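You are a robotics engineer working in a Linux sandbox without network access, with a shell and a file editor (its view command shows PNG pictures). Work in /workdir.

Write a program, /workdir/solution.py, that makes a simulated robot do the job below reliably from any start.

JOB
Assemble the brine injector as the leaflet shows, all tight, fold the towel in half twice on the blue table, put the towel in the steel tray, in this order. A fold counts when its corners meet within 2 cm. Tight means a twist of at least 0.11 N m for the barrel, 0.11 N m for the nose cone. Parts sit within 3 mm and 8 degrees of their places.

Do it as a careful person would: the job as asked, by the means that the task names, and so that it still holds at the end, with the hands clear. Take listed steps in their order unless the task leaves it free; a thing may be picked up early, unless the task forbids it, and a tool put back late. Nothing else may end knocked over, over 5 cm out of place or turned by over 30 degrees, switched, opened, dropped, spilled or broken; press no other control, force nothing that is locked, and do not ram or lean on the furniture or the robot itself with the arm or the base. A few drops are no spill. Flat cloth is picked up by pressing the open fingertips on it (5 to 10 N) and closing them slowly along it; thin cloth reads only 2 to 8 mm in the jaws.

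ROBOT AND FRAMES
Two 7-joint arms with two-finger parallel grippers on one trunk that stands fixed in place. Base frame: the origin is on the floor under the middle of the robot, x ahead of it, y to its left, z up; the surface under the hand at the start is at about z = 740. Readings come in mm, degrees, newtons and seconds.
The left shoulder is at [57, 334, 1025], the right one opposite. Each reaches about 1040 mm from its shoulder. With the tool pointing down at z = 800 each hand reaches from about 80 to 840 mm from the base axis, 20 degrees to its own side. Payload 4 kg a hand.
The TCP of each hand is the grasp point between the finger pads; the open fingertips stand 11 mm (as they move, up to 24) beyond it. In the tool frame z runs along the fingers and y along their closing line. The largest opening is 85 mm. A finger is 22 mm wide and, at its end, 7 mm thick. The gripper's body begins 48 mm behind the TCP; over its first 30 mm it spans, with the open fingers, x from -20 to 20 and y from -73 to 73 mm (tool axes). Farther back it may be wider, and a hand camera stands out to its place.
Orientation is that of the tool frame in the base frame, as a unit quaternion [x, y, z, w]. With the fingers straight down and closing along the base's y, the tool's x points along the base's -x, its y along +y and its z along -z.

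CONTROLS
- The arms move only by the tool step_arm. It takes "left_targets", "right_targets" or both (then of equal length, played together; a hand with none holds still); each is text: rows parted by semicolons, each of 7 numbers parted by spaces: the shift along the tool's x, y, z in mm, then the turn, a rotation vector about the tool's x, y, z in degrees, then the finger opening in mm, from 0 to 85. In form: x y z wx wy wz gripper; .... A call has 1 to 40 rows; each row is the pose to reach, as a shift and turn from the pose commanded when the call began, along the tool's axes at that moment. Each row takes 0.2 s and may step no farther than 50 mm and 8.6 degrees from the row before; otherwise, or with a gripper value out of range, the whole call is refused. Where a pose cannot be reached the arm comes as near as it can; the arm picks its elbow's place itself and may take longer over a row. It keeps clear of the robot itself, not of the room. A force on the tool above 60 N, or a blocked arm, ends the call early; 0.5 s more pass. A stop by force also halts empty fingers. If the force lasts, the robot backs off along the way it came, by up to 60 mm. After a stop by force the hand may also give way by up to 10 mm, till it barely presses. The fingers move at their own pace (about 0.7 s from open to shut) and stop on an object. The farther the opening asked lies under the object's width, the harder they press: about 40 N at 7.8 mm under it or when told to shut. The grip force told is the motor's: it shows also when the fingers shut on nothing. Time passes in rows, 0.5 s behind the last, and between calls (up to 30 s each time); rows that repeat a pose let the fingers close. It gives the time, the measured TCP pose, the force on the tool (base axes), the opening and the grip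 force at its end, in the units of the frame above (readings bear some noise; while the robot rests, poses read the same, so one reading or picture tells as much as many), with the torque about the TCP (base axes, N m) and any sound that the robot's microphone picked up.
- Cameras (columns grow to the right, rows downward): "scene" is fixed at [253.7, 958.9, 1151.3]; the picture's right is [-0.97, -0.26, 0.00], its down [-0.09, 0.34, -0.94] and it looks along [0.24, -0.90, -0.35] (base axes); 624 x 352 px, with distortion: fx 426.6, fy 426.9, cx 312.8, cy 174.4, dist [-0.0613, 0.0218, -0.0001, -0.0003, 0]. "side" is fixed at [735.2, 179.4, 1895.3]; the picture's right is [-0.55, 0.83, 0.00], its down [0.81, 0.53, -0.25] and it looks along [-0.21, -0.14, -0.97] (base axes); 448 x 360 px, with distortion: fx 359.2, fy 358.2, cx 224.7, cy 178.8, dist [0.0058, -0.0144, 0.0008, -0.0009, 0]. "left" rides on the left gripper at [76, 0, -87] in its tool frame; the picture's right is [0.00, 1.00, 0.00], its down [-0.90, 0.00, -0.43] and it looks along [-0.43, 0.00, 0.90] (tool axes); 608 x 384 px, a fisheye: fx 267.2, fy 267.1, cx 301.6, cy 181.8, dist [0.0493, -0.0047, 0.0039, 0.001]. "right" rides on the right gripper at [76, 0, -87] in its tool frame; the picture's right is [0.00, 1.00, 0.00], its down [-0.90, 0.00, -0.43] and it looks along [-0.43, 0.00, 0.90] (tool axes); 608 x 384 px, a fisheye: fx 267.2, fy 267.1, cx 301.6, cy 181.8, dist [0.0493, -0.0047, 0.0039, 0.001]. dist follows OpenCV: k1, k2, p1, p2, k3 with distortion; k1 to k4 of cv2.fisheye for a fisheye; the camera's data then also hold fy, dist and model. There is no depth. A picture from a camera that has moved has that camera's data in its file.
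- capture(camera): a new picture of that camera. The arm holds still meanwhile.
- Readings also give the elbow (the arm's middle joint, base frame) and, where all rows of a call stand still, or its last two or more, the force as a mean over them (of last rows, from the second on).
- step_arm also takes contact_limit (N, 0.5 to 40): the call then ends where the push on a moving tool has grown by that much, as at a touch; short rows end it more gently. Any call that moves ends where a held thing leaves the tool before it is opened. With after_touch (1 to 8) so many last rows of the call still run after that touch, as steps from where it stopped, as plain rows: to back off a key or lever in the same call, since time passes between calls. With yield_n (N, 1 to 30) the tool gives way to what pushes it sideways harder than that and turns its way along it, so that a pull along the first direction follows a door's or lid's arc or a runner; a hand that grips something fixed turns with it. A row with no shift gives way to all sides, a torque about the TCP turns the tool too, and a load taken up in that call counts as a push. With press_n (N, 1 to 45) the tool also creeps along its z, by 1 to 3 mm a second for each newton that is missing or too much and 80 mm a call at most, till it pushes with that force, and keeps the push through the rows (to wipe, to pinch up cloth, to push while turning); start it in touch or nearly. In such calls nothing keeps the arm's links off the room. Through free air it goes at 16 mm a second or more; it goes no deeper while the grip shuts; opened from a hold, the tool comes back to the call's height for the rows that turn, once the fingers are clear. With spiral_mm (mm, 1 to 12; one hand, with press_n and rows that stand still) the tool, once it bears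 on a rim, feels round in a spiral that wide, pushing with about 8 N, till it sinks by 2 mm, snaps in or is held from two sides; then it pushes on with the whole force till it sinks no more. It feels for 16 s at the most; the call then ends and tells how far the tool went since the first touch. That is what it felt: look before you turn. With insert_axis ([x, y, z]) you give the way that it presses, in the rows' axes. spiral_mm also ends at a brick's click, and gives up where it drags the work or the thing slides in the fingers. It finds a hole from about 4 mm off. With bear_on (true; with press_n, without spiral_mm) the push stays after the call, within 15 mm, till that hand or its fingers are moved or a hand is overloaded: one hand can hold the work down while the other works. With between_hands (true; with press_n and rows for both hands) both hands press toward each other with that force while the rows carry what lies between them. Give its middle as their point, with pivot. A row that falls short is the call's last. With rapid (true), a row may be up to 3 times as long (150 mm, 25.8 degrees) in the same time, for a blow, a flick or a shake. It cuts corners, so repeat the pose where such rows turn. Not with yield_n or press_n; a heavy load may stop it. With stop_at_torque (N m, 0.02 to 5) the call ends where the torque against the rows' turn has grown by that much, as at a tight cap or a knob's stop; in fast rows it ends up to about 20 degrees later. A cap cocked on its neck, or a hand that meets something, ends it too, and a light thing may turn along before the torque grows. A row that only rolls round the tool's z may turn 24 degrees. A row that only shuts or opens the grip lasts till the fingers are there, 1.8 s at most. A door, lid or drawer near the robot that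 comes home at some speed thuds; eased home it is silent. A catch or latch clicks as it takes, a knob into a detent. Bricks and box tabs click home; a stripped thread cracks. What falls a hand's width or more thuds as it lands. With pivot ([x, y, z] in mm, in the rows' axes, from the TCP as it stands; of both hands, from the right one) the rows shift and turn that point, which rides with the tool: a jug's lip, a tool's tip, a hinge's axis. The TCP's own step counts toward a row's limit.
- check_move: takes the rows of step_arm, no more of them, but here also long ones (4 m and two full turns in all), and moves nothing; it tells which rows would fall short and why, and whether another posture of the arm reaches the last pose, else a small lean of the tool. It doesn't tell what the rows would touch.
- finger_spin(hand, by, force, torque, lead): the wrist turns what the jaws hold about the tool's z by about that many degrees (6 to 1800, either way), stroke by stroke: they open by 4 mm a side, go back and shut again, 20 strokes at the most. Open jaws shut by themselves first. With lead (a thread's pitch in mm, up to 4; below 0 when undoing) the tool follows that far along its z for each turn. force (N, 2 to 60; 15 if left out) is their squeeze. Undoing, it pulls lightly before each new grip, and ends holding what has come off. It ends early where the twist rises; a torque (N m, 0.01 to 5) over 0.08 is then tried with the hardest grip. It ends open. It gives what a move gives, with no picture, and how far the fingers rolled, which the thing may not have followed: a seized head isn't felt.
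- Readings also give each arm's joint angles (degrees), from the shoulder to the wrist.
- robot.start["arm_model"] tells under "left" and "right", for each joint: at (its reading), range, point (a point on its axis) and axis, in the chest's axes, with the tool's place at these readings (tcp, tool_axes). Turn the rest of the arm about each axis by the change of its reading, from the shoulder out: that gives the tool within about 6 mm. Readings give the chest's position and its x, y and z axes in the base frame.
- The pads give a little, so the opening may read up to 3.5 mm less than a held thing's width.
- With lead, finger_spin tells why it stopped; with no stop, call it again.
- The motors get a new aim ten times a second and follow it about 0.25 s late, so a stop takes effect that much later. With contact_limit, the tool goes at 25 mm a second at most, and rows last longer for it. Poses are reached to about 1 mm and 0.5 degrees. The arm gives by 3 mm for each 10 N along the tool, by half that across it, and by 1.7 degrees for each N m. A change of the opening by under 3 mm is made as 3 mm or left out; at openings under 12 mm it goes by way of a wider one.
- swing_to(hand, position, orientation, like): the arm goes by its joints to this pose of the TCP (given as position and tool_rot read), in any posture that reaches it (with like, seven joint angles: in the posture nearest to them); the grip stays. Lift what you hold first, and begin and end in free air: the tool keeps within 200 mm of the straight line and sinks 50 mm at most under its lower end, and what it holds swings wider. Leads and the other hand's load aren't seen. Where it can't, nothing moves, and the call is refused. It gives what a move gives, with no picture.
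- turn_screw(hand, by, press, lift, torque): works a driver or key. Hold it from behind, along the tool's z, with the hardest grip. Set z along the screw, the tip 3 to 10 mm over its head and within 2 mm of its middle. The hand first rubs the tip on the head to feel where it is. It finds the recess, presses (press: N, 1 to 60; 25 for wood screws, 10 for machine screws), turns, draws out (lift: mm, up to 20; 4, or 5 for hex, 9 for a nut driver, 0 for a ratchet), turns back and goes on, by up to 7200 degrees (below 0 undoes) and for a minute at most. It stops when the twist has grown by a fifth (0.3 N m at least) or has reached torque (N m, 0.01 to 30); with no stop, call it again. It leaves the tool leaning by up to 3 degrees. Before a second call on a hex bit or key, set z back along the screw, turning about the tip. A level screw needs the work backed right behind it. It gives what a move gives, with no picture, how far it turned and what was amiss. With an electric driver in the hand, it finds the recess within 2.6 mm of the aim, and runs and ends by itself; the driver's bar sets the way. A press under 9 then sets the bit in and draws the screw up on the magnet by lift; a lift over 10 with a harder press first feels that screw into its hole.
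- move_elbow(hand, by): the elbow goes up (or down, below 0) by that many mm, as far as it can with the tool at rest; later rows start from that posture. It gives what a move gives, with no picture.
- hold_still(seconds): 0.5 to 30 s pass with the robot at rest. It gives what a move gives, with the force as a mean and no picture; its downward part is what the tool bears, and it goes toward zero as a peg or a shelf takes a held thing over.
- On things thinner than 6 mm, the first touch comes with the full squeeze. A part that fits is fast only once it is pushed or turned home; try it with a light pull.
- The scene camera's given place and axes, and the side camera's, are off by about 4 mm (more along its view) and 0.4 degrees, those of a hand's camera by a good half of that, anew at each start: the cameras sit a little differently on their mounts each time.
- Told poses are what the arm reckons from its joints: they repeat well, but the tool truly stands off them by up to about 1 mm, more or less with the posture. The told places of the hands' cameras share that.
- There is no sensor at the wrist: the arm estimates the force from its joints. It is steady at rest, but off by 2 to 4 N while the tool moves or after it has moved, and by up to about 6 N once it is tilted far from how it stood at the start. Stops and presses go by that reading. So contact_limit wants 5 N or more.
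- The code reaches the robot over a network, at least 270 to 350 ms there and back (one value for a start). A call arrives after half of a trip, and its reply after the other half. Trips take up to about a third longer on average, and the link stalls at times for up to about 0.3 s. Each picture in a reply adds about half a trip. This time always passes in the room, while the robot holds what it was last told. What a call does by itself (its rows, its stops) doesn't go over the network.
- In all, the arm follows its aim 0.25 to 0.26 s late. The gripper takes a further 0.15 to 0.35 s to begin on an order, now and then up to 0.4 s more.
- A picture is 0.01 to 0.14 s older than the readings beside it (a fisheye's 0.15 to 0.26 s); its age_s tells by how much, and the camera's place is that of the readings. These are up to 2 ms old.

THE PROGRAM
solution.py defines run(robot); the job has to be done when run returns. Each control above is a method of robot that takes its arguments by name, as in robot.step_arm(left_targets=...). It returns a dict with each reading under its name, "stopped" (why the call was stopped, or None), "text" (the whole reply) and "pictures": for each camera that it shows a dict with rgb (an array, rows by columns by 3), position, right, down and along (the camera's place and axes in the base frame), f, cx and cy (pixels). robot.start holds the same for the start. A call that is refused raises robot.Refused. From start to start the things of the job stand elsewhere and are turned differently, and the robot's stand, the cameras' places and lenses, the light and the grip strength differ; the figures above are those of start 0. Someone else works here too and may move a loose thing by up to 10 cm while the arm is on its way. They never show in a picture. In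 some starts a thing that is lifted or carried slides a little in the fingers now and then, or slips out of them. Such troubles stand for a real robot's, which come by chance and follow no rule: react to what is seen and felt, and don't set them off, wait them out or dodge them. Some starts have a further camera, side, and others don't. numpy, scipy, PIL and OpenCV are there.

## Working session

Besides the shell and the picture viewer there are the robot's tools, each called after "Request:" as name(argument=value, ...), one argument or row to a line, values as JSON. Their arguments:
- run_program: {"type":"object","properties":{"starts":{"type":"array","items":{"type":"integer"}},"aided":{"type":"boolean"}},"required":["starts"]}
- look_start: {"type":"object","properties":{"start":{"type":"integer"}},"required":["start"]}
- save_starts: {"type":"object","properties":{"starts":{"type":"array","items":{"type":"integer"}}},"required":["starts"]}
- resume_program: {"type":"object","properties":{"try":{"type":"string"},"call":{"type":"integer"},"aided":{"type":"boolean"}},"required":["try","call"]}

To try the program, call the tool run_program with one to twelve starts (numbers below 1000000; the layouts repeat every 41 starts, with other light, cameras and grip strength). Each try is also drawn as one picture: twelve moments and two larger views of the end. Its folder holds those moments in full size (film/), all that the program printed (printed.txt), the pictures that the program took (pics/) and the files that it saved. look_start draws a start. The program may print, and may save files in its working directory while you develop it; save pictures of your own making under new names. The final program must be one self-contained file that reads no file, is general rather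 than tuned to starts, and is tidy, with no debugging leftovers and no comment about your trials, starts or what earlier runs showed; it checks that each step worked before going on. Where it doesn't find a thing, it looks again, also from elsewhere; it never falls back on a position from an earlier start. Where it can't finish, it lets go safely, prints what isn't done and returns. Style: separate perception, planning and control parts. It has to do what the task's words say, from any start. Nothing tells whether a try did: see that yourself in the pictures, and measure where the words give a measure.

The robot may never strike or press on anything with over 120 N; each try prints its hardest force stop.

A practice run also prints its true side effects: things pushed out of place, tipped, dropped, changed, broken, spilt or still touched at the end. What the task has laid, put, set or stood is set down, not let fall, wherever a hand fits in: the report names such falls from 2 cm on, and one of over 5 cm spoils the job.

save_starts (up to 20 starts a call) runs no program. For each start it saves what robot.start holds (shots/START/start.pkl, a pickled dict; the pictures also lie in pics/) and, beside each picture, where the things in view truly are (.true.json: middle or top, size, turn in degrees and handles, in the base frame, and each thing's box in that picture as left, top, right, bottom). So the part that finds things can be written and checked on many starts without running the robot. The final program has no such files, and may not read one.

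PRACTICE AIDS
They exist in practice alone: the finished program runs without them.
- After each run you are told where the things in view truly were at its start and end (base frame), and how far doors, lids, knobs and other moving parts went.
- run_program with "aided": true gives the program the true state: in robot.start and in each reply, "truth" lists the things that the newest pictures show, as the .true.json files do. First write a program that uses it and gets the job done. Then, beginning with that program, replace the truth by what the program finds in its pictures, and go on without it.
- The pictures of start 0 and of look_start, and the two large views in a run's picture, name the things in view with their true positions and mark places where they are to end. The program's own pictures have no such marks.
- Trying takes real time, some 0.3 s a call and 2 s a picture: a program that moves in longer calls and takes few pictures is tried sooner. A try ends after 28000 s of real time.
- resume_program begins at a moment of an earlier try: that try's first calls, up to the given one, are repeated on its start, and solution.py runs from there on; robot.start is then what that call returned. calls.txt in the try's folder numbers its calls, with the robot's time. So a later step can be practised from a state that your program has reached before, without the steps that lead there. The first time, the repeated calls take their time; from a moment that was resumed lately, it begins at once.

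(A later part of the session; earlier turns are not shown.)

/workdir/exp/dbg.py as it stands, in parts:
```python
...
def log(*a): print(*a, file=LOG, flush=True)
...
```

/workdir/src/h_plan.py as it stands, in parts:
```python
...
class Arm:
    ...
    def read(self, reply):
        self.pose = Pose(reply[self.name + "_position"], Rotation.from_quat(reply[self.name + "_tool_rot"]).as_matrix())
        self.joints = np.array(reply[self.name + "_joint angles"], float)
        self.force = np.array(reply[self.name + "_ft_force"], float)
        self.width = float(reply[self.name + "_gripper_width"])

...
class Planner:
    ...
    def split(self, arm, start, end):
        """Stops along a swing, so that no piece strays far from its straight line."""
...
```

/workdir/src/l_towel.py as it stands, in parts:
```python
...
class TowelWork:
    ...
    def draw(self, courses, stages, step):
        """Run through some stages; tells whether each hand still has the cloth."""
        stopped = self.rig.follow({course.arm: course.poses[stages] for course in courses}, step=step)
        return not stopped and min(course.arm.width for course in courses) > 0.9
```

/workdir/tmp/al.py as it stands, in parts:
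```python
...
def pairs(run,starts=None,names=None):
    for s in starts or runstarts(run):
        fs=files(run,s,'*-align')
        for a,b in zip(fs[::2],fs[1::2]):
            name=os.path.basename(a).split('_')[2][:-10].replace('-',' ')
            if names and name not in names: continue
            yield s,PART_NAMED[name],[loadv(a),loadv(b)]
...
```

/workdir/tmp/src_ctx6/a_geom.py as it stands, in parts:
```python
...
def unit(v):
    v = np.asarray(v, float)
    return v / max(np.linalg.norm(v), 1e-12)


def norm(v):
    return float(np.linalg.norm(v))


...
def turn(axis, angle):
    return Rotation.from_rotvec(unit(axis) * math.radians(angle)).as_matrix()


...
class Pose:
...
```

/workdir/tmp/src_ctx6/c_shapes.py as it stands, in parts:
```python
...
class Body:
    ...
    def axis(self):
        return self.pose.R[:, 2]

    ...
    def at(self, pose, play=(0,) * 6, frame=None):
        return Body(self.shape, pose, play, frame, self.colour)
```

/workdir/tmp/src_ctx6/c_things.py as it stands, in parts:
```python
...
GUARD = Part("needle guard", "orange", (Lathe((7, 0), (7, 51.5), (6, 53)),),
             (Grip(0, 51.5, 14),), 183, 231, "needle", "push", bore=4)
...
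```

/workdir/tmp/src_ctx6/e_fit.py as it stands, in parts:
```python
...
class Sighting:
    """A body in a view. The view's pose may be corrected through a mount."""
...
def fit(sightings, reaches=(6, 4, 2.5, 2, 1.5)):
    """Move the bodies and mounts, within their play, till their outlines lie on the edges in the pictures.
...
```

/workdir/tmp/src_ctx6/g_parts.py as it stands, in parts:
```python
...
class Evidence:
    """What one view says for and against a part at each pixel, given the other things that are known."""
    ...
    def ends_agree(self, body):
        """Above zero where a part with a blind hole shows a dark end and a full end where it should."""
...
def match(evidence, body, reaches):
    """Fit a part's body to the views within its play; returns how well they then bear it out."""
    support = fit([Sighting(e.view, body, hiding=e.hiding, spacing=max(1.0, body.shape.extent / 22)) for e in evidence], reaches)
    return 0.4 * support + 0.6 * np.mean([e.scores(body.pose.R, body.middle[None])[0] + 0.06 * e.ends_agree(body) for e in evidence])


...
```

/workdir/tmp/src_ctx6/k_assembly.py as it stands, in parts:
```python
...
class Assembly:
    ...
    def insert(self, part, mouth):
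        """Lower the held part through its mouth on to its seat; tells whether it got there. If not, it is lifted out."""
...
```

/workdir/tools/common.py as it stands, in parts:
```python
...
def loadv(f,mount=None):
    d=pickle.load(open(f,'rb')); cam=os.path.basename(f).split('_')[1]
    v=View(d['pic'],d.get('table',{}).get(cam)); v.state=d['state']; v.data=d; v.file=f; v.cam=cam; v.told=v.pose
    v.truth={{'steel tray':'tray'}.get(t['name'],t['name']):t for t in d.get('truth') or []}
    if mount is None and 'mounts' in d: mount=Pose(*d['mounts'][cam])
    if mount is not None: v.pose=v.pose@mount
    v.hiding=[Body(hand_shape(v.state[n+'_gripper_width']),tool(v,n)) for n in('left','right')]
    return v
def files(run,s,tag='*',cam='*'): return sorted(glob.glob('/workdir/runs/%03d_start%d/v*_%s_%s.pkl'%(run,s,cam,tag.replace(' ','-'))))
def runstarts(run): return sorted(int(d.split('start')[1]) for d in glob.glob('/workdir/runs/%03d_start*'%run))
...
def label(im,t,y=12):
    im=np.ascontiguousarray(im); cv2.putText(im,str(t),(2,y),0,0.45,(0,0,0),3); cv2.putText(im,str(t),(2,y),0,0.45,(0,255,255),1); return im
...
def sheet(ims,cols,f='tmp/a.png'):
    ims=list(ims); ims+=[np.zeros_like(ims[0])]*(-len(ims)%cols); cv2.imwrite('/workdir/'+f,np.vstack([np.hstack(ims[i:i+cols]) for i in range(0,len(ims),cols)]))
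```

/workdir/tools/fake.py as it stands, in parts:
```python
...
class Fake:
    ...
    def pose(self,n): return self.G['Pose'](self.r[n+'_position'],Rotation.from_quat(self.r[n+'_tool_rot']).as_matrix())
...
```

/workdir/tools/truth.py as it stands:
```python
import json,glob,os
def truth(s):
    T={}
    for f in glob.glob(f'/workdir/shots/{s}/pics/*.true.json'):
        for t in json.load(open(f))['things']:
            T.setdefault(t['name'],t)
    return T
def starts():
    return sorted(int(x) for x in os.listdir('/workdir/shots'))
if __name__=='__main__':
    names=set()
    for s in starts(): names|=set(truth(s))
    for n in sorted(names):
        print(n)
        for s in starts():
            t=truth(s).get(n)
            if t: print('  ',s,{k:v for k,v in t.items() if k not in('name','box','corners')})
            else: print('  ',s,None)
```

```bash
cd /workdir && rm -f tmp/a.png; P=1 H=32 N="return-spring" python tmp/al.py 10 | cut -c1-150; grep -h "SEEN return spring" runs/010_start*/log.txt | cut -c1-170; for s in $(seq 0 40); do python - <<E
import sys; sys.path.insert(0,'tools')
from truth import truth
t=truth($s); t=t if isinstance(t,dict) else {x['name']:x for x in t}
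print($s, t['return spring']['tilt'] if 'return spring' in t else None, end='; ')
E
done
```

```text
1 v035 return spring sup 0.62 known [0.63 0.79 0.46 0.9 ] relerr [0.4 0.1] -0.7 mouth-prior [-1.  -0.3  1.5] tilt 0 true 0 cams [-0.6 -0.6  0.7] [-0.1
1 v037 return spring sup 0.62 known [0.69 0.77 0.5  0.89] relerr [-0.  1.] -2.0 mouth-prior [-0.5 -0.   1.5] tilt 0 true 3 cams [-0.8 -0.4  1. ] [ 0. 
3 v030 return spring sup 0.53 known [0.74 0.74 0.51 0.75] relerr [ 0.4 -2.1] 0.5 mouth-prior [-0.6  0.8 -0.5] tilt 0 true 1 cams [-0.1 -1.2  0. ] [ 0.
9 v042 return spring sup 0.42 known [0.78 0.85 0.64 0.91] relerr [0.5 4.6] -3.3 mouth-prior [ 0.  -1.3  0.5] tilt 0 true 0 cams [ 0.  -0.9 -0.5] [ 0.7
SEEN return spring [573.4 406.4 753.8] [0. 0. 1.] scores 0.67 0.72 truth [573.0, 406.0, 754.0] t0 y11 z[740.0, 768.0]
SEEN return spring [653.6 232.1 753.8] [-1.   0.   0.3] scores 0.34 0.38 truth [655.0, 234.0, 746.0] t90 y-98 z[737.0, 756.0]
SEEN return spring [656.2 233.9 746.3] [ 1.  -0.1 -0. ] scores 0.46 0.51 truth [655.0, 234.0, 746.0] t90 y-98 z[737.0, 756.0]
SEEN return spring [684.1 235.7 746.2] [ 1.  -0.2 -0. ] scores 0.53 0.64 truth [683.0, 237.0, 746.0] t90 y-98 z[737.0, 756.0]
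SEEN return spring [617.3 236.6 746.3] [1.  0.3 0. ] scores 0.47 0.48 truth [613.0, 236.0, 746.0] t90 y105 z[737.0, 756.0]
SEEN return spring [614.4 237.1 746.3] [ 1.   0.3 -0. ] scores 0.41 0.42 truth [613.0, 236.0, 746.0] t90 y105 z[737.0, 756.0]
SEEN return spring [614.3 237.  746.2] [ 1.   0.3 -0. ] scores 0.42 0.44 truth [613.0, 236.0, 746.0] t90 y105 z[737.0, 756.0]
SEEN return spring [614.2 236.7 746.2] [1.  0.3 0. ] scores 0.40 0.45 truth [613.0, 236.0, 746.0] t90 y105 z[737.0, 756.0]
SEEN return spring [614.4 236.7 746.3] [ 1.   0.3 -0. ] scores 0.40 0.40 truth [613.0, 236.0, 746.0] t90 y105 z[737.0, 756.0]
SEEN return spring [614.5 237.  746.3] [1.  0.3 0. ] scores 0.40 0.42 truth [613.0, 236.0, 746.0] t90 y105 z[737.0, 756.0]
SEEN return spring [614.3 236.7 746.2] [ 1.   0.3 -0. ] scores 0.43 0.46 truth [613.0, 236.0, 746.0] t90 y105 z[737.0, 756.0]
SEEN return spring [612.3 236.  746.3] [1.  0.2 0. ] scores 0.37 0.37 truth [613.0, 236.0, 746.0] t90 y105 z[737.0, 756.0]
SEEN return spring [591.2 474.5 755.3] [0.  0.4 0.9] scores 0.56 0.35 truth [592.0, 478.0, 754.0] t0 y-116 z[740.0, 768.0]
SEEN return spring [593.4 476.9 752. ] [-0.1  0.1  1. ] scores 0.69 0.80 truth [592.0, 478.0, 754.0] t0 y-116 z[740.0, 768.0]
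SEEN return spring [591.2 479.  753.9] [-0. -0.  1.] scores 0.49 0.36 truth [592.0, 478.0, 754.0] t0 y-116 z[740.0, 768.0]
SEEN return spring [591.3 478.8 753.8] [ 0. -0.  1.] scores 0.59 0.58 truth [592.0, 478.0, 754.0] t0 y-116 z[740.0, 768.0]
SEEN return spring [719.3 454.2 753.3] [-0.   0.1  1. ] scores 0.49 0.37 truth [720.0, 455.0, 754.0] t0 y75 z[740.0, 768.0]
SEEN return spring [720.  454.6 754. ] [-0.  0.  1.] scores 0.51 0.45 truth [720.0, 455.0, 754.0] t0 y75 z[740.0, 768.0]
SEEN return spring [511.8 454.  752.9] [-0.  0.  1.] scores 0.56 0.61 truth [510.0, 453.0, 754.0] t0 y-161 z[740.0, 768.0]
SEEN return spring [377.4 161.3 754. ] [-0. -0.  1.] scores 0.67 0.72 truth [378.0, 161.0, 754.0] t0 y-100 z[740.0, 768.0]
SEEN return spring [839.7 386.4 754.6] [-0.1 -0.1  1. ] scores 0.66 0.58 truth [837.0, 386.0, 754.0] t0 y62 z[740.0, 768.0]
SEEN return spring [840.1 386.3 754.6] [-0.1 -0.   1. ] scores 0.71 0.68 truth [837.0, 386.0, 754.0] t0 y62 z[740.0, 768.0]
SEEN return spring [502.8 479.8 754. ] [0. 0. 1.] scores 0.59 0.57 truth [502.0, 479.0, 754.0] t0 y128 z[740.0, 768.0]
SEEN return spring [502.2 482.8 746.3] [ 0.  1. -0.] scores 0.52 0.53 truth [501.0, 481.0, 746.0] t90 y-179 z[737.0, 756.0]
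SEEN return spring [501.3 483.1 753.3] [0.  0.8 0.6] scores 0.61 0.65 truth [501.0, 481.0, 746.0] t90 y-179 z[737.0, 756.0]
SEEN return spring [501.8 482.3 751.7] [-0.   0.8  0.6] scores 0.56 0.60 truth [501.0, 481.0, 746.0] t90 y-179 z[737.0, 756.0]
SEEN return spring [502.2 480.6 754.4] [0.  0.1 1. ] scores 0.51 0.46 truth [501.0, 481.0, 746.0] t90 y-164 z[737.0, 756.0]
SEEN return spring [501.5 480.6 748.9] [-0.1  1.   0.2] scores 0.42 0.46 truth [501.0, 481.0, 746.0] t90 y-164 z[737.0, 756.0]
SEEN return spring [501.3 483.6 749. ] [-0.2  0.9  0.2] scores 0.41 0.61 truth [501.0, 481.0, 746.0] t90 y-164 z[737.0, 756.0]
SEEN return spring [686.3  24.4 754. ] [0. 0. 1.] scores -0.25 -0.20 truth [731.0, 143.0, 787.0] t76 y-147 z[774.0, 799.0]
SEEN return spring [734.9 270.8 746.3] [1.  0.2 0. ] scores -0.03 0.08 truth [731.0, 143.0, 787.0] t76 y-147 z[774.0, 799.0]
SEEN return spring [ 712.6 -223.5  761.6] [0.4 0.2 0.9] scores -0.02 0.09 truth [731.0, 143.0, 787.0] t76 y-147 z[774.0, 799.0]
0 0; 1 0; 2 0; 3 0; 4 0; 5 0; 6 0; 7 0; 8 0; 9 0; 10 0; 11 0; 12 0; 13 0; 14 0; 15 0; 16 90; 17 0; 18 0; 19 0; 20 0; 21 0; 22 0; 23 0; 24 0; 25 0; 26 0; 27 0; 28 0; 29 0; 30 0; 31 0; 32 0; 33 0; 34 0; 35 0; 36 0; 37 0; 38 0; 39 0; 40 0; Traceback (most recent call last):
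  File "/workdir/tmp/al.py", line 20, in <module>
    th=things_of(views[0]); hand=tool(views[0],'left'); load=Pose(*views[0].data['loads']['left'])
                                                             ~~~~^^^^^^^^^^^^^^^^^^^^^^^^^^^^^^^^^
TypeError: common.Pose() argument after * must be an iterable, not NoneType
```

View /workdir/tmp/a.png

```text
The path /workdir/tmp/a.png does not exist. Please provide a valid path.
```

```bash
cd /workdir && python - <<'E'
import re
s=open('tmp/al.py').read()
s=s.replace("""        fs=files(run,s,'*-align')
        for a,b in zip(fs[::2],fs[1::2]):
""","""        fs=files(run,s,'*-align')
        for a,b in zip(fs,fs[1:]):
            if '_left_' not in a or '_right_' not in b or not pickle.load(open(a,'rb'))['loads']['left']: continue
""")
open('tmp/al.py','w').write(s)
E
rm -f tmp/a.png; P=1 H=32 N="return-spring" python tmp/al.py 10 | cut -c1-150
```

```text
1 v035 return spring sup 0.62 known [0.63 0.79 0.46 0.9 ] relerr [0.4 0.1] -0.7 mouth-prior [-1.  -0.3  1.5] tilt 0 true 0 cams [-0.6 -0.6  0.7] [-0.1
1 v037 return spring sup 0.62 known [0.69 0.77 0.5  0.89] relerr [-0.  1.] -2.0 mouth-prior [-0.5 -0.   1.5] tilt 0 true 3 cams [-0.8 -0.4  1. ] [ 0. 
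3 v030 return spring sup 0.53 known [0.74 0.74 0.51 0.75] relerr [ 0.4 -2.1] 0.5 mouth-prior [-0.6  0.8 -0.5] tilt 0 true 1 cams [-0.1 -1.2  0. ] [ 0.
9 v042 return spring sup 0.42 known [0.78 0.85 0.64 0.91] relerr [0.5 4.6] -3.3 mouth-prior [ 0.  -1.3  0.5] tilt 0 true 0 cams [ 0.  -0.9 -0.5] [ 0.7
9 v048 return spring sup 0.39 known [0.77 0.89 0.54 0.79] relerr [-0.7  3.8] 4.0 mouth-prior [0.1 0.5 0.5] tilt 0 true 37 cams [ 0.3 -1.1 -0.9] [-0.1 
9 v050 return spring sup 0.35 known [0.78 0.9  0.59 0.79] relerr [0.9 4.8] 3.4 mouth-prior [-1.   0.1  0.7] tilt 0 true 38 cams [ 0.4 -1.2 -1.2] [-0.2
9 v052 return spring sup 0.44 known [0.8  0.86 0.65 0.79] relerr [-0.5  3.3] 5.5 mouth-prior [-0.1  0.9 -0. ] tilt 0 true 38 cams [-0.4 -0.4 -0.2] [-0
9 v054 return spring sup 0.41 known [0.72 0.89 0.5  0.8 ] relerr [-0.2  3.2] 2.8 mouth-prior [-0.5  0.3  1. ] tilt 0 true 38 cams [ 0.7 -0.8 -0.3] [-0
9 v061 return spring sup 0.52 known [0.74 0.92 0.36 0.79] relerr [-0.1  2.2] 14.0 mouth-prior [-0.6 -0.2  0.6] tilt 0 true 14 cams [-0.  -1.1 -1.1] [-
10 v041 return spring sup 0.45 known [0.85 0.84 0.42 0.92] relerr [ 0.3 -0.1] -0.1 mouth-prior [0.  0.7 0.6] tilt 0 true 1 cams [ 0.1 -0.6 -0.2] [-0.1
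14 v036 return spring sup 0.50 known [0.8  0.92 0.5  0.73] relerr [-0.1 -0.4] 3.8 mouth-prior [-0.1  1.5 -0.1] tilt 0 true 1 cams [ 0.7 -0.4 -0. ] [0.
14 v038 return spring sup 0.47 known [0.9  0.86 0.43 0.69] relerr [ 0.4 -3.1] -0.8 mouth-prior [-0.1  1.5 -0.8] tilt 11 true 0 cams [ 1.2 -0.4  0.5] [
14 v040 return spring sup 0.48 known [0.9  0.86 0.37 0.92] relerr [0.5 1.5] -2.3 mouth-prior [-0.4 -0.5  0.2] tilt 0 true 11 cams [ 0.8 -0.5  0. ] [ 0
14 v042 return spring sup 0.38 known [0.76 0.94 0.32 0.89] relerr [-0.7 -0.6] -1.4 mouth-prior [-0.9  0.2 -0.3] tilt 0 true 11 cams [ 0.9 -0.3 -0.4] [
rms [0.48 2.71 4.61] median [0.42 2.15 2.53]
```

View /workdir/tmp/a.png

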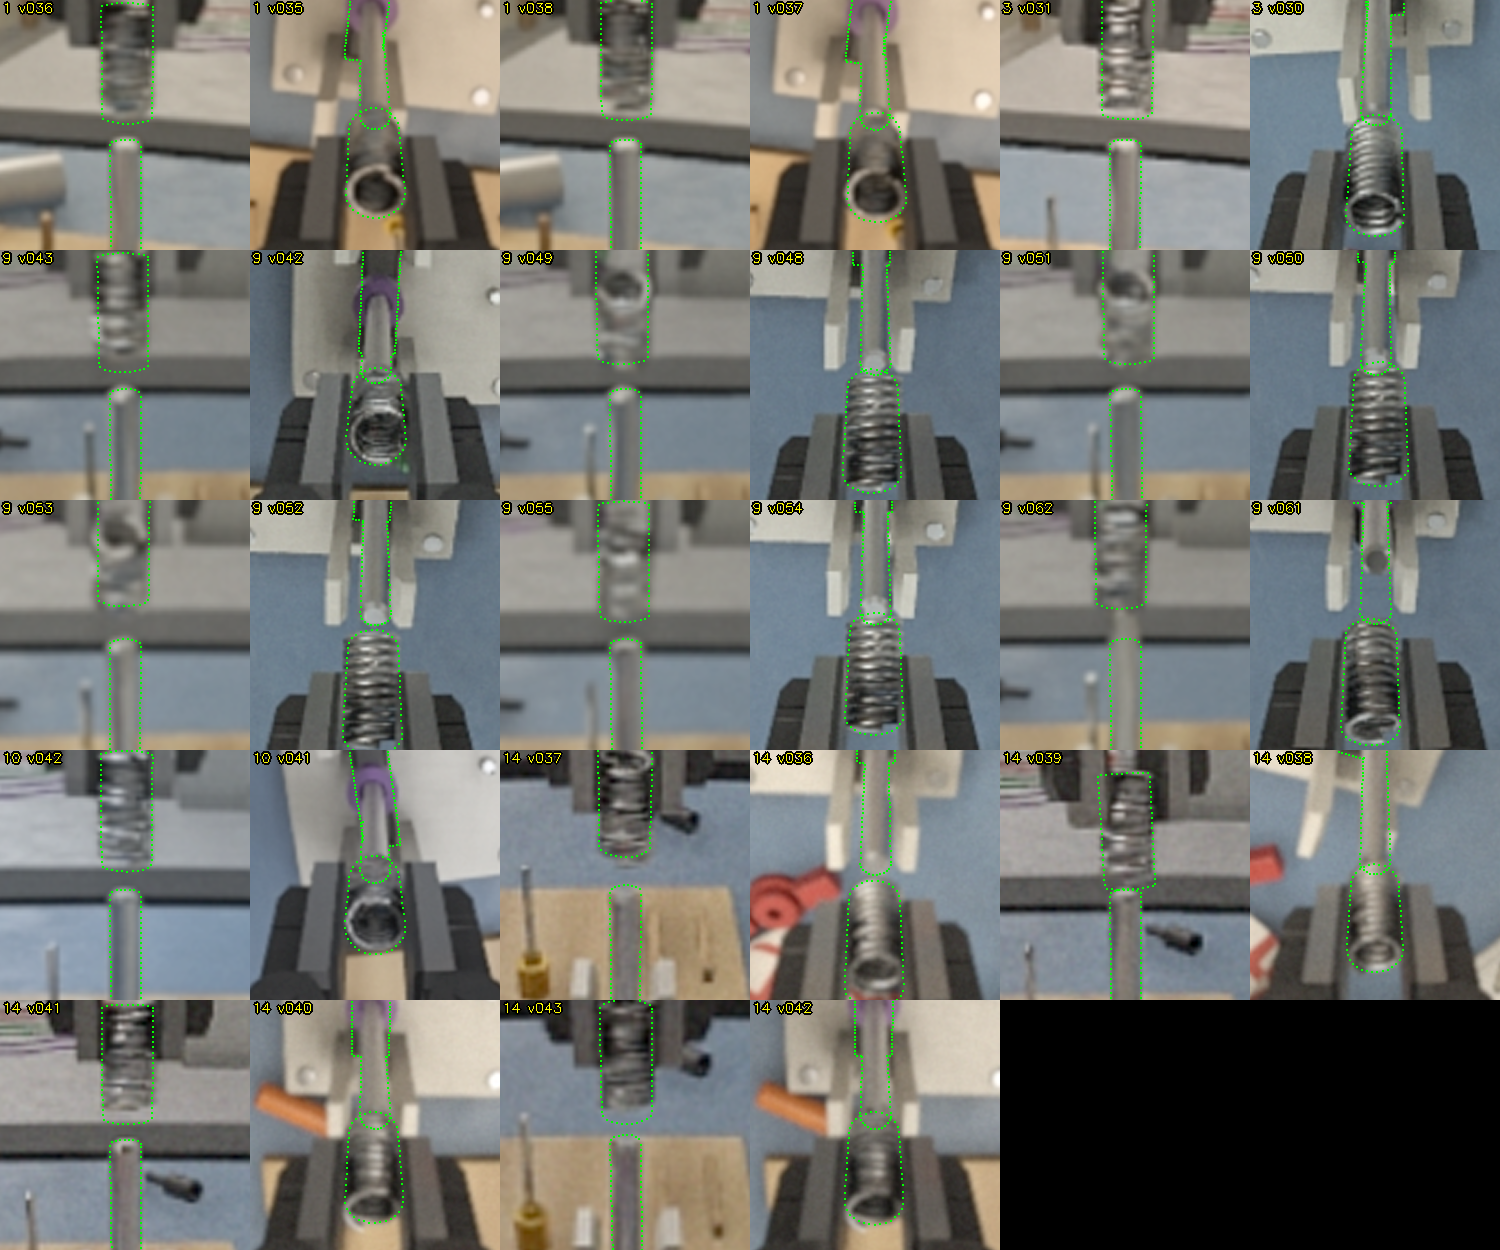

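```bash
cd /workdir && python - <<'E'
import glob,re,numpy as np,collections
D=collections.defaultdict(list)
for f in sorted(glob.glob('runs/010_start*/log.txt')):
    for l in open(f):
        m=re.match(r'SEEN (.*?) \[(.*?)\] \[.*?\] scores (\S+) (\S+) truth \[(.*?)\]',l)
        if m:
            e=np.linalg.norm(np.array(m[2].split(),float)-np.array(m[5].split(','),float))
            D[m[1]].append('%s/%s%s'%(m[3].replace('0.','.'),m[4].replace('0.','.'),'' if e<4 else '(E%d)'%e))
for k,v in D.items(): print(k,' '.join(v))
E
grep -h -B1 -A12 "===== needle guard aside" runs/010_start10/log.txt | cut -c1-200 | head -5; awk '/===== needle guard aside/,/===== plunger seat/' runs/010_start10/log.txt | grep -vE "pkl|check" | cut -c1-220 | head -60
```

```text
plunger .43/.59 .43/.35 .52/.51 .40/.52 .57/.55 .50/.51
dose collar .91/.87 .92/.86 .92/.95 .89/.92 .95/.94 .85/.78 .88/.77 .94/.92 .83/.88 .84/.38 .89/.46
return spring .67/.72 .34/.38(E8) .46/.51 .53/.64 .47/.48(E4) .41/.42 .42/.44 .40/.45 .40/.40 .40/.42 .43/.46 .37/.37 .56/.35 .69/.80 .49/.36 .59/.58 .49/.37 .51/.45 .56/.61 .67/.72 .66/.58 .71/.68 .59/.57 .52/.53 .61/.65(E7) .56/.60(E5) .51/.46(E8) .42/.46 .41/.61 -.25/-.20(E130) -.03/.08(E134) -.02/.09(E367)
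winged cap .73/.86 .70/.73 .78/.82 .73/.80
piston .91/.89 .90/.89 .86/.78 .81/.72 .81/.90 .89/.87 .90/.92 .90/.94 .92/.93 .88/.85 -.04/-.03(E125) .08/.06(E118) .00/-.00(E123) -.31/-.26(E197) -.27/-.13(E149)
barrel .52/.42 .51/.44 .47/.38 .43/.52
nose cone .91/.86 .88/.90
needle .58/.46
needle guard .92/.93 .90/.90 .85/.81 .87/.85 .91/.96 .88/.86
wide nozzle .61/.49 .19/.18(E11) .84/.79 .32/.35(E12) .74/.71
SURVEY t=39 return spring [719.8 455.7 754. ] [0. 0. 1.] truth [720.0, 455.0, 754.0] t0 y75 z[740.0, 768.0]
===== needle guard aside t=39
STEP cpu 2.5 left needle guard aside (0, 90) hold [-22.6   0.   44.5] costs [2.4 1.8 2.4] open 27.0 27.0 pick z [-0.  0. -1.] place z [-0.  0. -1.]
  #24 step_arm t=74.2 l [617.9 187.3 862.6] F[ 1.2 -1.3  0.1] w85.2  rows 19 q105  
  #25 v008_left_needle-guard-look.pkl
===== needle guard aside t=39
STEP cpu 2.5 left needle guard aside (0, 90) hold [-22.6   0.   44.5] costs [2.4 1.8 2.4] open 27.0 27.0 pick z [-0.  0. -1.] place z [-0.  0. -1.]
  #24 step_arm t=74.2 l [617.9 187.3 862.6] F[ 1.2 -1.3  0.1] w85.2  rows 19 q105  
  #27 swing_to t=88.3 l [629.2 176.  878.7] F[2.  0.9 1.1] w85.2   q238  dq 3
  #28 swing_to t=89.7 l [658.7 168.5 828.5] F[-0.4 -0.4 -0.6] w85.2   q7  dq 2
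  #29 step_arm t=91.3 l [658.5 169.  828.5] F[0.2 0.1 0.1] w26.9  rows 1 q0  
SEEN needle guard [657.4 186.6 760. ] [-0.1  1.   0. ] scores 0.92 0.93 truth [657.0, 187.0, 759.0] t90 y95 z[752.0, 766.0]
STEP cpu 2.5 left needle guard aside (0, -90) hold [22.6  0.   7. ] costs [2.4 3.8 2.4] open 27.0 27.0 pick z [-0.  0. -1.] place z [ 0. -0. -1.]
  #32 step_arm t=96.6 l [659.3 166.2 827.1] F[1.  0.2 0.1] w26.9  rows 2 q0  
SEEN needle guard [657.2 186.5 760.4] [ 0.1 -1.   0. ] scores 0.90 0.90 truth [657.0, 187.0, 759.0] t90 y95 z[752.0, 766.0]
STEP cpu 2.2 left needle guard aside (0, -90) hold [22.6  0.  44.5] costs [2.4 2.  2.4] open 27.0 27.0 pick z [ 0. -0. -1.] place z [ 0. -0. -1.]
  #35 swing_to t=102.0 l [659.3 165.7 877.4] F[ 1.2  0.8 -2.2] w26.9   q6  dq 2
  #36 swing_to t=112.2 l [658.6 168.6 878.5] F[ 1.  -0.5 -0.9] w26.9   q183  dq 2
  #37 swing_to t=113.5 l [659.  168.4 828. ] F[0.9 0.7 1.2] w26.9   q5  dq 1
SEEN needle guard [656.9 186.7 760.7] [-0.1  1.  -0. ] scores 0.85 0.81 truth [657.0, 187.0, 759.0] t90 y95 z[752.0, 766.0]
STEP cpu 2.5 left needle guard aside (0, 90) hold [-22.6   0.    7. ] costs [2.4 3.1 2.4] open 27.0 27.0 pick z [ 0. -0. -1.] place z [-0.  0. -1.]
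  #40 step_arm t=118.9 l [657.6 167.8 828. ] F[ 1.9 -0.2  0.6] w26.9  rows 2 q1  
SEEN needle guard [656.8 186.8 760.5] [-0.1  1.  -0. ] scores 0.87 0.85 truth [657.0, 187.0, 759.0] t90 y95 z[752.0, 766.0]
  #42 step_arm t=122.6 l [658.6 167.5 791.3] F[-0.2  0.7  1.5] w26.9 {'contact_limit': 8} rows 8 q3  
  #43 step_arm t=124.6 l [657.8 166.8 783.2] F[0.4 2.1 0.7] w26.9 {'contact_limit': 6.0} rows 6 q1  
  #44 step_arm t=126.8 l [659.3 166.8 789.3] F[1.1 1.  0.1] w0.0  rows 1 q0 stopped in row 1 (left hand): the held thing left the tool; the commanded pose is now the measured one 
  #45 step_arm t=129.4 l [659.2 166.8 788.4] F[ 0.5  1.1 -0.2] w27.2  rows 7 q0  
  #46 step_arm t=131.4 l [659.1 166.7 834. ] F[ 0.7  0.2 -0.3] w27.2  rows 6 q5  
PRINT At the needle guard: the hand got no hold of the needle guard
STEP cpu 2.7 left needle guard aside (0, -90) hold [22.6  0.   7. ] costs [2.4 3.1 2.4] open 27.0 27.0 pick z [ 0. -0. -1.] place z [ 0. -0. -1.]
  #48 step_arm t=138.8 l [618.6 186.7 861.8] F[ 0.3 -0.1 -0.1] w27.2  rows 15 q63  
  #51 swing_to t=153.2 l [585.9 187.3 878.1] F[ 1.2 -0.3 -0.8] w27.2   q244  dq 3
  #52 swing_to t=155.1 l [658.2 167.  828.4] F[-0.3  0.8 -0.5] w27.2   q16  dq 1
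SEEN needle guard [653.7 185.5 758.7] [-0.1  1.   0. ] scores 0.91 0.96 truth [654.0, 186.0, 759.0] t89 y-174 z[749.0, 768.0]
STEP cpu 2.2 left needle guard aside (0, 90) hold [-22.6   0.   12.9] costs [2.3 5.  2.4] open 27.0 27.0 pick z [-0.  0. -1.] place z [-0.  0. -1.]
  #55 step_arm t=165.4 l [654.9 170.6 825.7] F[0.6 0.3 0.5] w27.2  rows 27 q161  
SEEN needle guard [653.7 186.  758.7] [-0.1  1.   0. ] scores 0.88 0.86 truth [654.0, 186.0, 759.0] t89 y-174 z[749.0, 768.0]
  #57 step_arm t=169.1 l [655.1 171.6 788.6] F[ 1.3 -0.8  0.8] w27.2 {'contact_limit': 8} rows 8 q4  
  #58 step_arm t=171.1 l [655.1 171.7 781.6] F[ 2.2 -0.3  1.6] w27.2 {'contact_limit': 6.0} rows 6 q1  
  #59 step_arm t=172.6 l [655.3 171.7 782. ] F[ 2.3 -0.4  1.7] w12.8  rows 1 q0  
  #60 step_arm t=174.4 l [654.9 171.7 821.5] F[ 1.4  0.  -2. ] w12.8  rows 5 q3  
TAKEN width 12.8
  #62 step_arm t=180.2 l [472.1 474.  809.2] F[0.  0.7 0.2] w12.8  rows 21 q91  
  #63 step_arm t=182.4 l [472.5 474.  776. ] F[1.3 0.3 1.9] w12.8 {'contact_limit': 8} rows 7 q5  
  #64 step_arm t=184.8 l [473.3 474.8 770.3] F[ 0.4  0.  -0.2] w12.8 {'contact_limit': 6.0} rows 8 q0 stopped in row 8 (left hand): the force on the tool changed by as much as was asked; the commanded pose now lies on th
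  #65 step_arm t=187.2 l [473.5 474.9 770.6] F[ 0.4  0.  -0.2] w26.9  rows 4 q0  
  #66 step_arm t=189.3 l [473.1 474.9 816. ] F[ 1.9 -0.5 -0.3] w26.9  rows 6 q6  
===== plunger seat t=189
```

```bash
cd /workdir && cat > tmp/ends.py <<'E'
import sys; sys.path.insert(0,'tmp')
exec(open('tmp/al.py').read().split("if __name__")[0])
ims=[]
for part in (GUARD,):
  for run in (5,6,10):
    for s in runstarts(run):
        for f in sorted(glob.glob('/workdir/runs/%03d_start%d/v*guard*.pkl'%(run,s))):
            v=loadv(f); t=v.truth.get(part.name)
            if not t: continue
            R=turn(Z,t['yaw'])@turn(Y,t['tilt']); 
            body=part.at(Pose(np.array(t['centre'])-R@part.shape.middle,R),(4,4,3,10,10,10))
            sup=fit([Sighting(v,body,hiding=v.hiding)],(5,3,2,1.5))
            e=Evidence.__new__(Evidence); e.view,e.part,e.hiding=v,part,v.hiding
            fac=body.axis@unit(v.pose.p-body.middle)
            ims.append(label(label(draw(v,[],body.middle,36,150),'%d/%d f%.2f'%(run,s,fac)),'a%.2f d%d t%d'%(e.ends_agree(body),norm(v.pose.p-body.middle),t['tilt']),140))
sheet(ims[:60],10); print(len(ims))
E
rm -f tmp/a.png; python tmp/ends.py
```

```text
57
```

View /workdir/tmp/a.png

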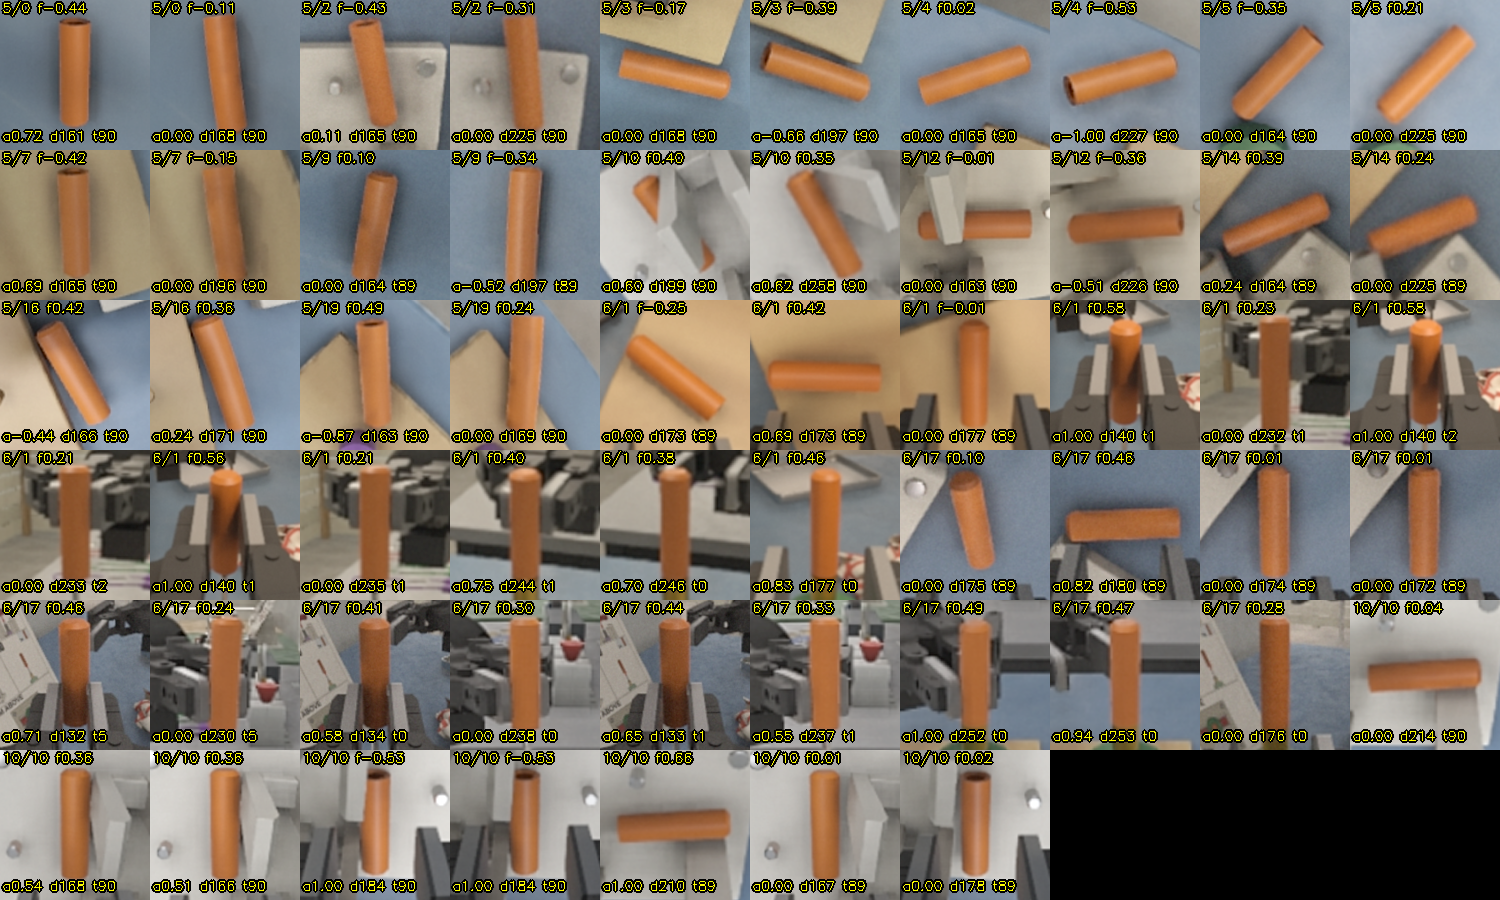

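```bash
cd /workdir && cat src/f_furniture.py; grep -n "board" runs/010_start10/log.txt | head -5 | cut -c1-250; python - <<'E'
import pickle,glob
for s in (0,1,3,9,10,14,2,5,7,12,16,19):
    seen={}
    for f in sorted(glob.glob('/workdir/runs/010_start%d/v*.pkl'%s)):
        for t in pickle.load(open(f,'rb'))['truth'] or []:
            if t['name'] in ('drying board','board','steel tray','leaflet') or 'board' in t['name']:
                c=t.get('centre') or t.get('top')
                if t['name'] in seen and abs(seen[t['name']][0]-c[0])+abs(seen[t['name']][1]-c[1])>3: print(s,f[-40:],t['name'],seen[t['name']],c,t.get('yaw'))
                seen[t['name']]=c
print(seen)
E
```

```text
# ---------------------------------------------------------------------------
# Perception: the large things
# ---------------------------------------------------------------------------

class TopView:
    """The pictures' values laid out on a level grid over the work place; NaN where no picture shows it."""

    LOW, HIGH = vec(0, -950), vec(1300, 950)

    def __init__(self, views, values, z=TABLE_Z, step=4.0):
        self.step = step
        self.points = np.stack(np.meshgrid(*(np.arange(a, b, step) for a, b in zip(self.LOW, self.HIGH)), [z],
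                                           indexing="ij"), -1)[:, :, 0]
        total, weights = 0, 0
        for view in views:
            pixels = view.project(self.points)
            weight = (sample(np.float32(view.open_to_view), pixels) > 0.9) * view.shows(pixels) / (
                (self.points - view.pose.p) ** 2).sum(-1) ** 2
            total, weights = total + weight * sample(values(view), pixels), weights + weight
        self.values = np.where(weights > 0, total / np.maximum(weights, 1e-30), np.nan)

    def at(self, points):
        cells = np.clip(np.rint((points[..., :2] - self.LOW) / self.step), 0, np.array(self.values.shape) - 1).astype(int)
        return self.values[cells[..., 0], cells[..., 1]]


def frame_points(low, high, z, count=5):
    """Points along the sides of a level rectangle."""
    grid = lattice(*np.linspace(low, high, count).T, [z])
    return grid[(np.isclose(grid[:, :2], low) | np.isclose(grid[:, :2], high)).any(1)]


def locate(views, marks, yaws):
    """The pose on the table at which each (colour, points, sign) of the marks best agrees with the pictures."""
    layers = [(TopView(views, lambda view: sign * (2 * view.likeness(colour) - 1), TABLE_Z + z), points[points[:, 2] == z],
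               len(points)) for colour, points, sign in marks for z in np.unique(points[:, 2])]

    def best(spots, yaws):
        scores = np.array([sum(np.nansum(top.at(spots[:, None] + points @ turn(Z, yaw).T), 1) / count
                               for top, points, count in layers) for yaw in yaws]) / len(marks)
        i, j = np.unravel_index(scores.argmax(), scores.shape)
        return spots[j], yaws[i], scores[i, j]

    spot, yaw, _ = best(lattice(np.arange(250, 1050, 12), np.arange(-700, 700, 12), [0]), yaws)
    for reach in (24, 8):
        spot, yaw, score = best(spot + lattice(*[np.linspace(-reach, reach, 13)] * 2, [0]), yaw + np.linspace(-reach, reach, 9) / 4)
    return on_table(*spot[:2], yaw), score


def locate_slab(views, colour, low, high, z, yaws):
    """A rectangular thing that lies on the blue table."""
    low, high = vec(*low), vec(*high)
    inside = np.concatenate([frame_points(low + 7, high - 7, z, 7), frame_points(low + 25, high - 25, z, 4)])
    return locate(views, [(colour, inside, 1), ("blue", inside, -1), (colour, frame_points(low - 9, high + 9, z, 7), -1),
                          ("blue", frame_points(low - 14, high + 14, z, 7), 1)], yaws)


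def locate_table(views):
    half = vec(350, 625)
    return locate(views, [("blue", frame_points(8 - half, half - 8, 0, 15), 1),
                          ("blue", frame_points(-8 - half, half + 8, 0, 15), -1)], np.arange(-8, 9, 2))


def locate_leaflet(views):
    sheet = lattice([8, 30, 80, 140], np.linspace(-200, 200, 11), [0])
    beside = np.concatenate([lattice([-12], np.linspace(-200, 200, 11), [0]), lattice([10, 30, 50], (-222, 222), [0])])
    sheet, beside = (np.round(points @ LEAFLET_LEAN.T) for points in (sheet, beside))
    return locate(views, [("white", sheet, 1), ("blue", sheet, -1), ("blue", beside * [1, 1, 0] + np.maximum(beside, 0) * Z, 1)],
                  np.arange(-45, 46, 5))


def refine(body, views, play, hiding=(), reaches=(7, 5, 3, 2)):
    """The body moved on to its outline in the pictures, and how well they bear it out."""
    body = body.at(body.pose, play)
    support = fit([Sighting(view, body, hiding=[*view.hiding, *hiding], spacing=max(1.3, body.shape.extent / 30))
                   for view in views], reaches)
    return body.at(body.pose), support


def find_stand(views, hiding=()):
    plate, score = locate_slab(views, "white", (-55, -55), (55, 55), 12, np.arange(-45, 45, 9))
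    options = [Body(STAND, plate @ Pose(np.zeros(3), turn(Z, yaw)) @ Pose(15 * X), colour="white") for yaw in (0, 90, 180, 270)]
    return max((refine(body, views, (8, 8, 0, 0, 0, 5), hiding) for body in options), key=lambda found: found[1])[0], score


def heap_round(points, height):
    """The towel as a heap over these points of the table."""
    ring = cv2.approxPolyDP(cv2.convexHull(np.float32(points[:, :2])), 3, True)[:, 0]
    middle = (ring.min(0) + ring.max(0)) / 2
    return Body(Shape(Heap(np.pad(ring - middle, ((0, 0), (0, 1))), height)), on_table(*middle))


def find_towel(views, things):
    """The towel, by its red stripes on white, or None."""
    views = [view.without(things["leaflet"], things["stand"]) for view in views]
    stripe, white = (TopView(views, lambda view: view.likeness(colour), TABLE_Z + 12) for colour in ("stripe", "white"))
    layers = [np.uint8(np.nan_to_num(top.values) > 0.45) for top in (stripe, white)]
    checked = (layers[0] | layers[1]) & cv2.dilate(layers[0], disc(5)) & cv2.dilate(layers[1], disc(3))
    checked = cv2.morphologyEx(checked & (things["table top"].distance(stripe.points) < 30), cv2.MORPH_CLOSE, disc(2))
    labels, count = ndimage.label(cv2.morphologyEx(checked, cv2.MORPH_OPEN, disc(2)))
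    sizes = ndimage.sum(layers[0], labels, range(1, count + 1))
    return heap_round(stripe.points[labels == 1 + sizes.argmax()], 55) if count and sizes.max() > 100 else None


def find_board(views):
    board, score = locate_slab(views, "wood", (-155, -60), (155, 60), 10, np.arange(-90, 90, 5))
    return refine(Body(BOARD, board, colour="wood"), views, (8, 8, 0, 0, 0, 3))[0], score


def find_tray(views):
    tray, score = locate_slab(views, "white", (-127, -107), (127, 107), 20, np.arange(-90, 90, 6))
    return refine(Body(TRAY, tray, colour="steel"), views, (8, 8, 0, 0, 0, 3))[0], score


def find_furniture(views):
    """The large things by name, each with the score of its match."""
    table, score = locate_table(views)
    found = {"table top": (refine(Body(TABLE_TOP, table, colour="blue"), views, (15, 15, 0, 0, 0, 2))[0], score),
             "board": find_board(views), "tray": find_tray(views)}
    leaflet, score = locate_leaflet([view.without(found["tray"][0]) for view in views])
    found["leaflet"] = Body(LEAFLET, leaflet @ Pose(np.zeros(3), LEAFLET_LEAN)), score
    found["stand"] = find_stand([view.without(found["tray"][0], found["leaflet"][0]) for view in views])
    return found
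9:FURN [('table top', [728.0, -75.0], 0.73), ('board', [590.0, 321.0], 0.87), ('tray', [605.0, -491.0], 0.94), ('leaflet', [745.0, -44.0], 0.96), ('stand', [680.0, 171.0], 0.91)]
{'steel tray': [564.0, -243.0, 752.0], 'drying board': [525.0, 442.0, 755.0], 'leaflet': [876.0, 143.0, 873.0]}
```

```bash
cd /workdir && python - <<'E'
import pickle,glob
for s in (0,1,3,9,10,14):
    seen={}
    for f in sorted(glob.glob('/workdir/runs/010_start%d/v*.pkl'%s)):
        d=pickle.load(open(f,'rb'))
        for t in d['truth'] or []:
            c=t.get('centre') or t.get('top')
            if c is None: continue
            if t['name'] in seen and abs(seen[t['name']][0]-c[0])+abs(seen[t['name']][1]-c[1])>12 and t['name'] not in f.replace('-',' '): print(s,f[-36:],t['name'],seen[t['name']],c)
            seen[t['name']]=c
    print(s,seen.get('drying board'))
E
cat runs/010_start10/printed.txt | tail -12
```

```text
0 [509.0, 310.0, 755.0]
1 [490.0, 320.0, 755.0]
3 010_start3/v052_left_piston-hunt.pkl needle guard [620.0, 361.0, 747.0] [639.0, 363.0, 747.0]
3 [457.0, 309.0, 755.0]
9 [654.0, 333.0, 755.0]
10 0_start10/v016_left_plunger-look.pkl needle guard [654.0, 186.0, 759.0] [463.0, 465.0, 747.0]
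10 [590.0, 320.0, 755.0]
14 10_start14/v012_left_barrel-take.pkl wide nozzle [571.0, 170.0, 759.0] [548.0, 169.0, 760.0]
14 0_start14/v022_left_plunger-look.pkl wide nozzle [540.0, 171.0, 760.0] [604.0, 480.0, 747.0]
14 [479.0, 323.0, 755.0]
At the needle guard: the hand got no hold of the needle guard
The piston was pressed with 38 N, but no click was heard
time up
```

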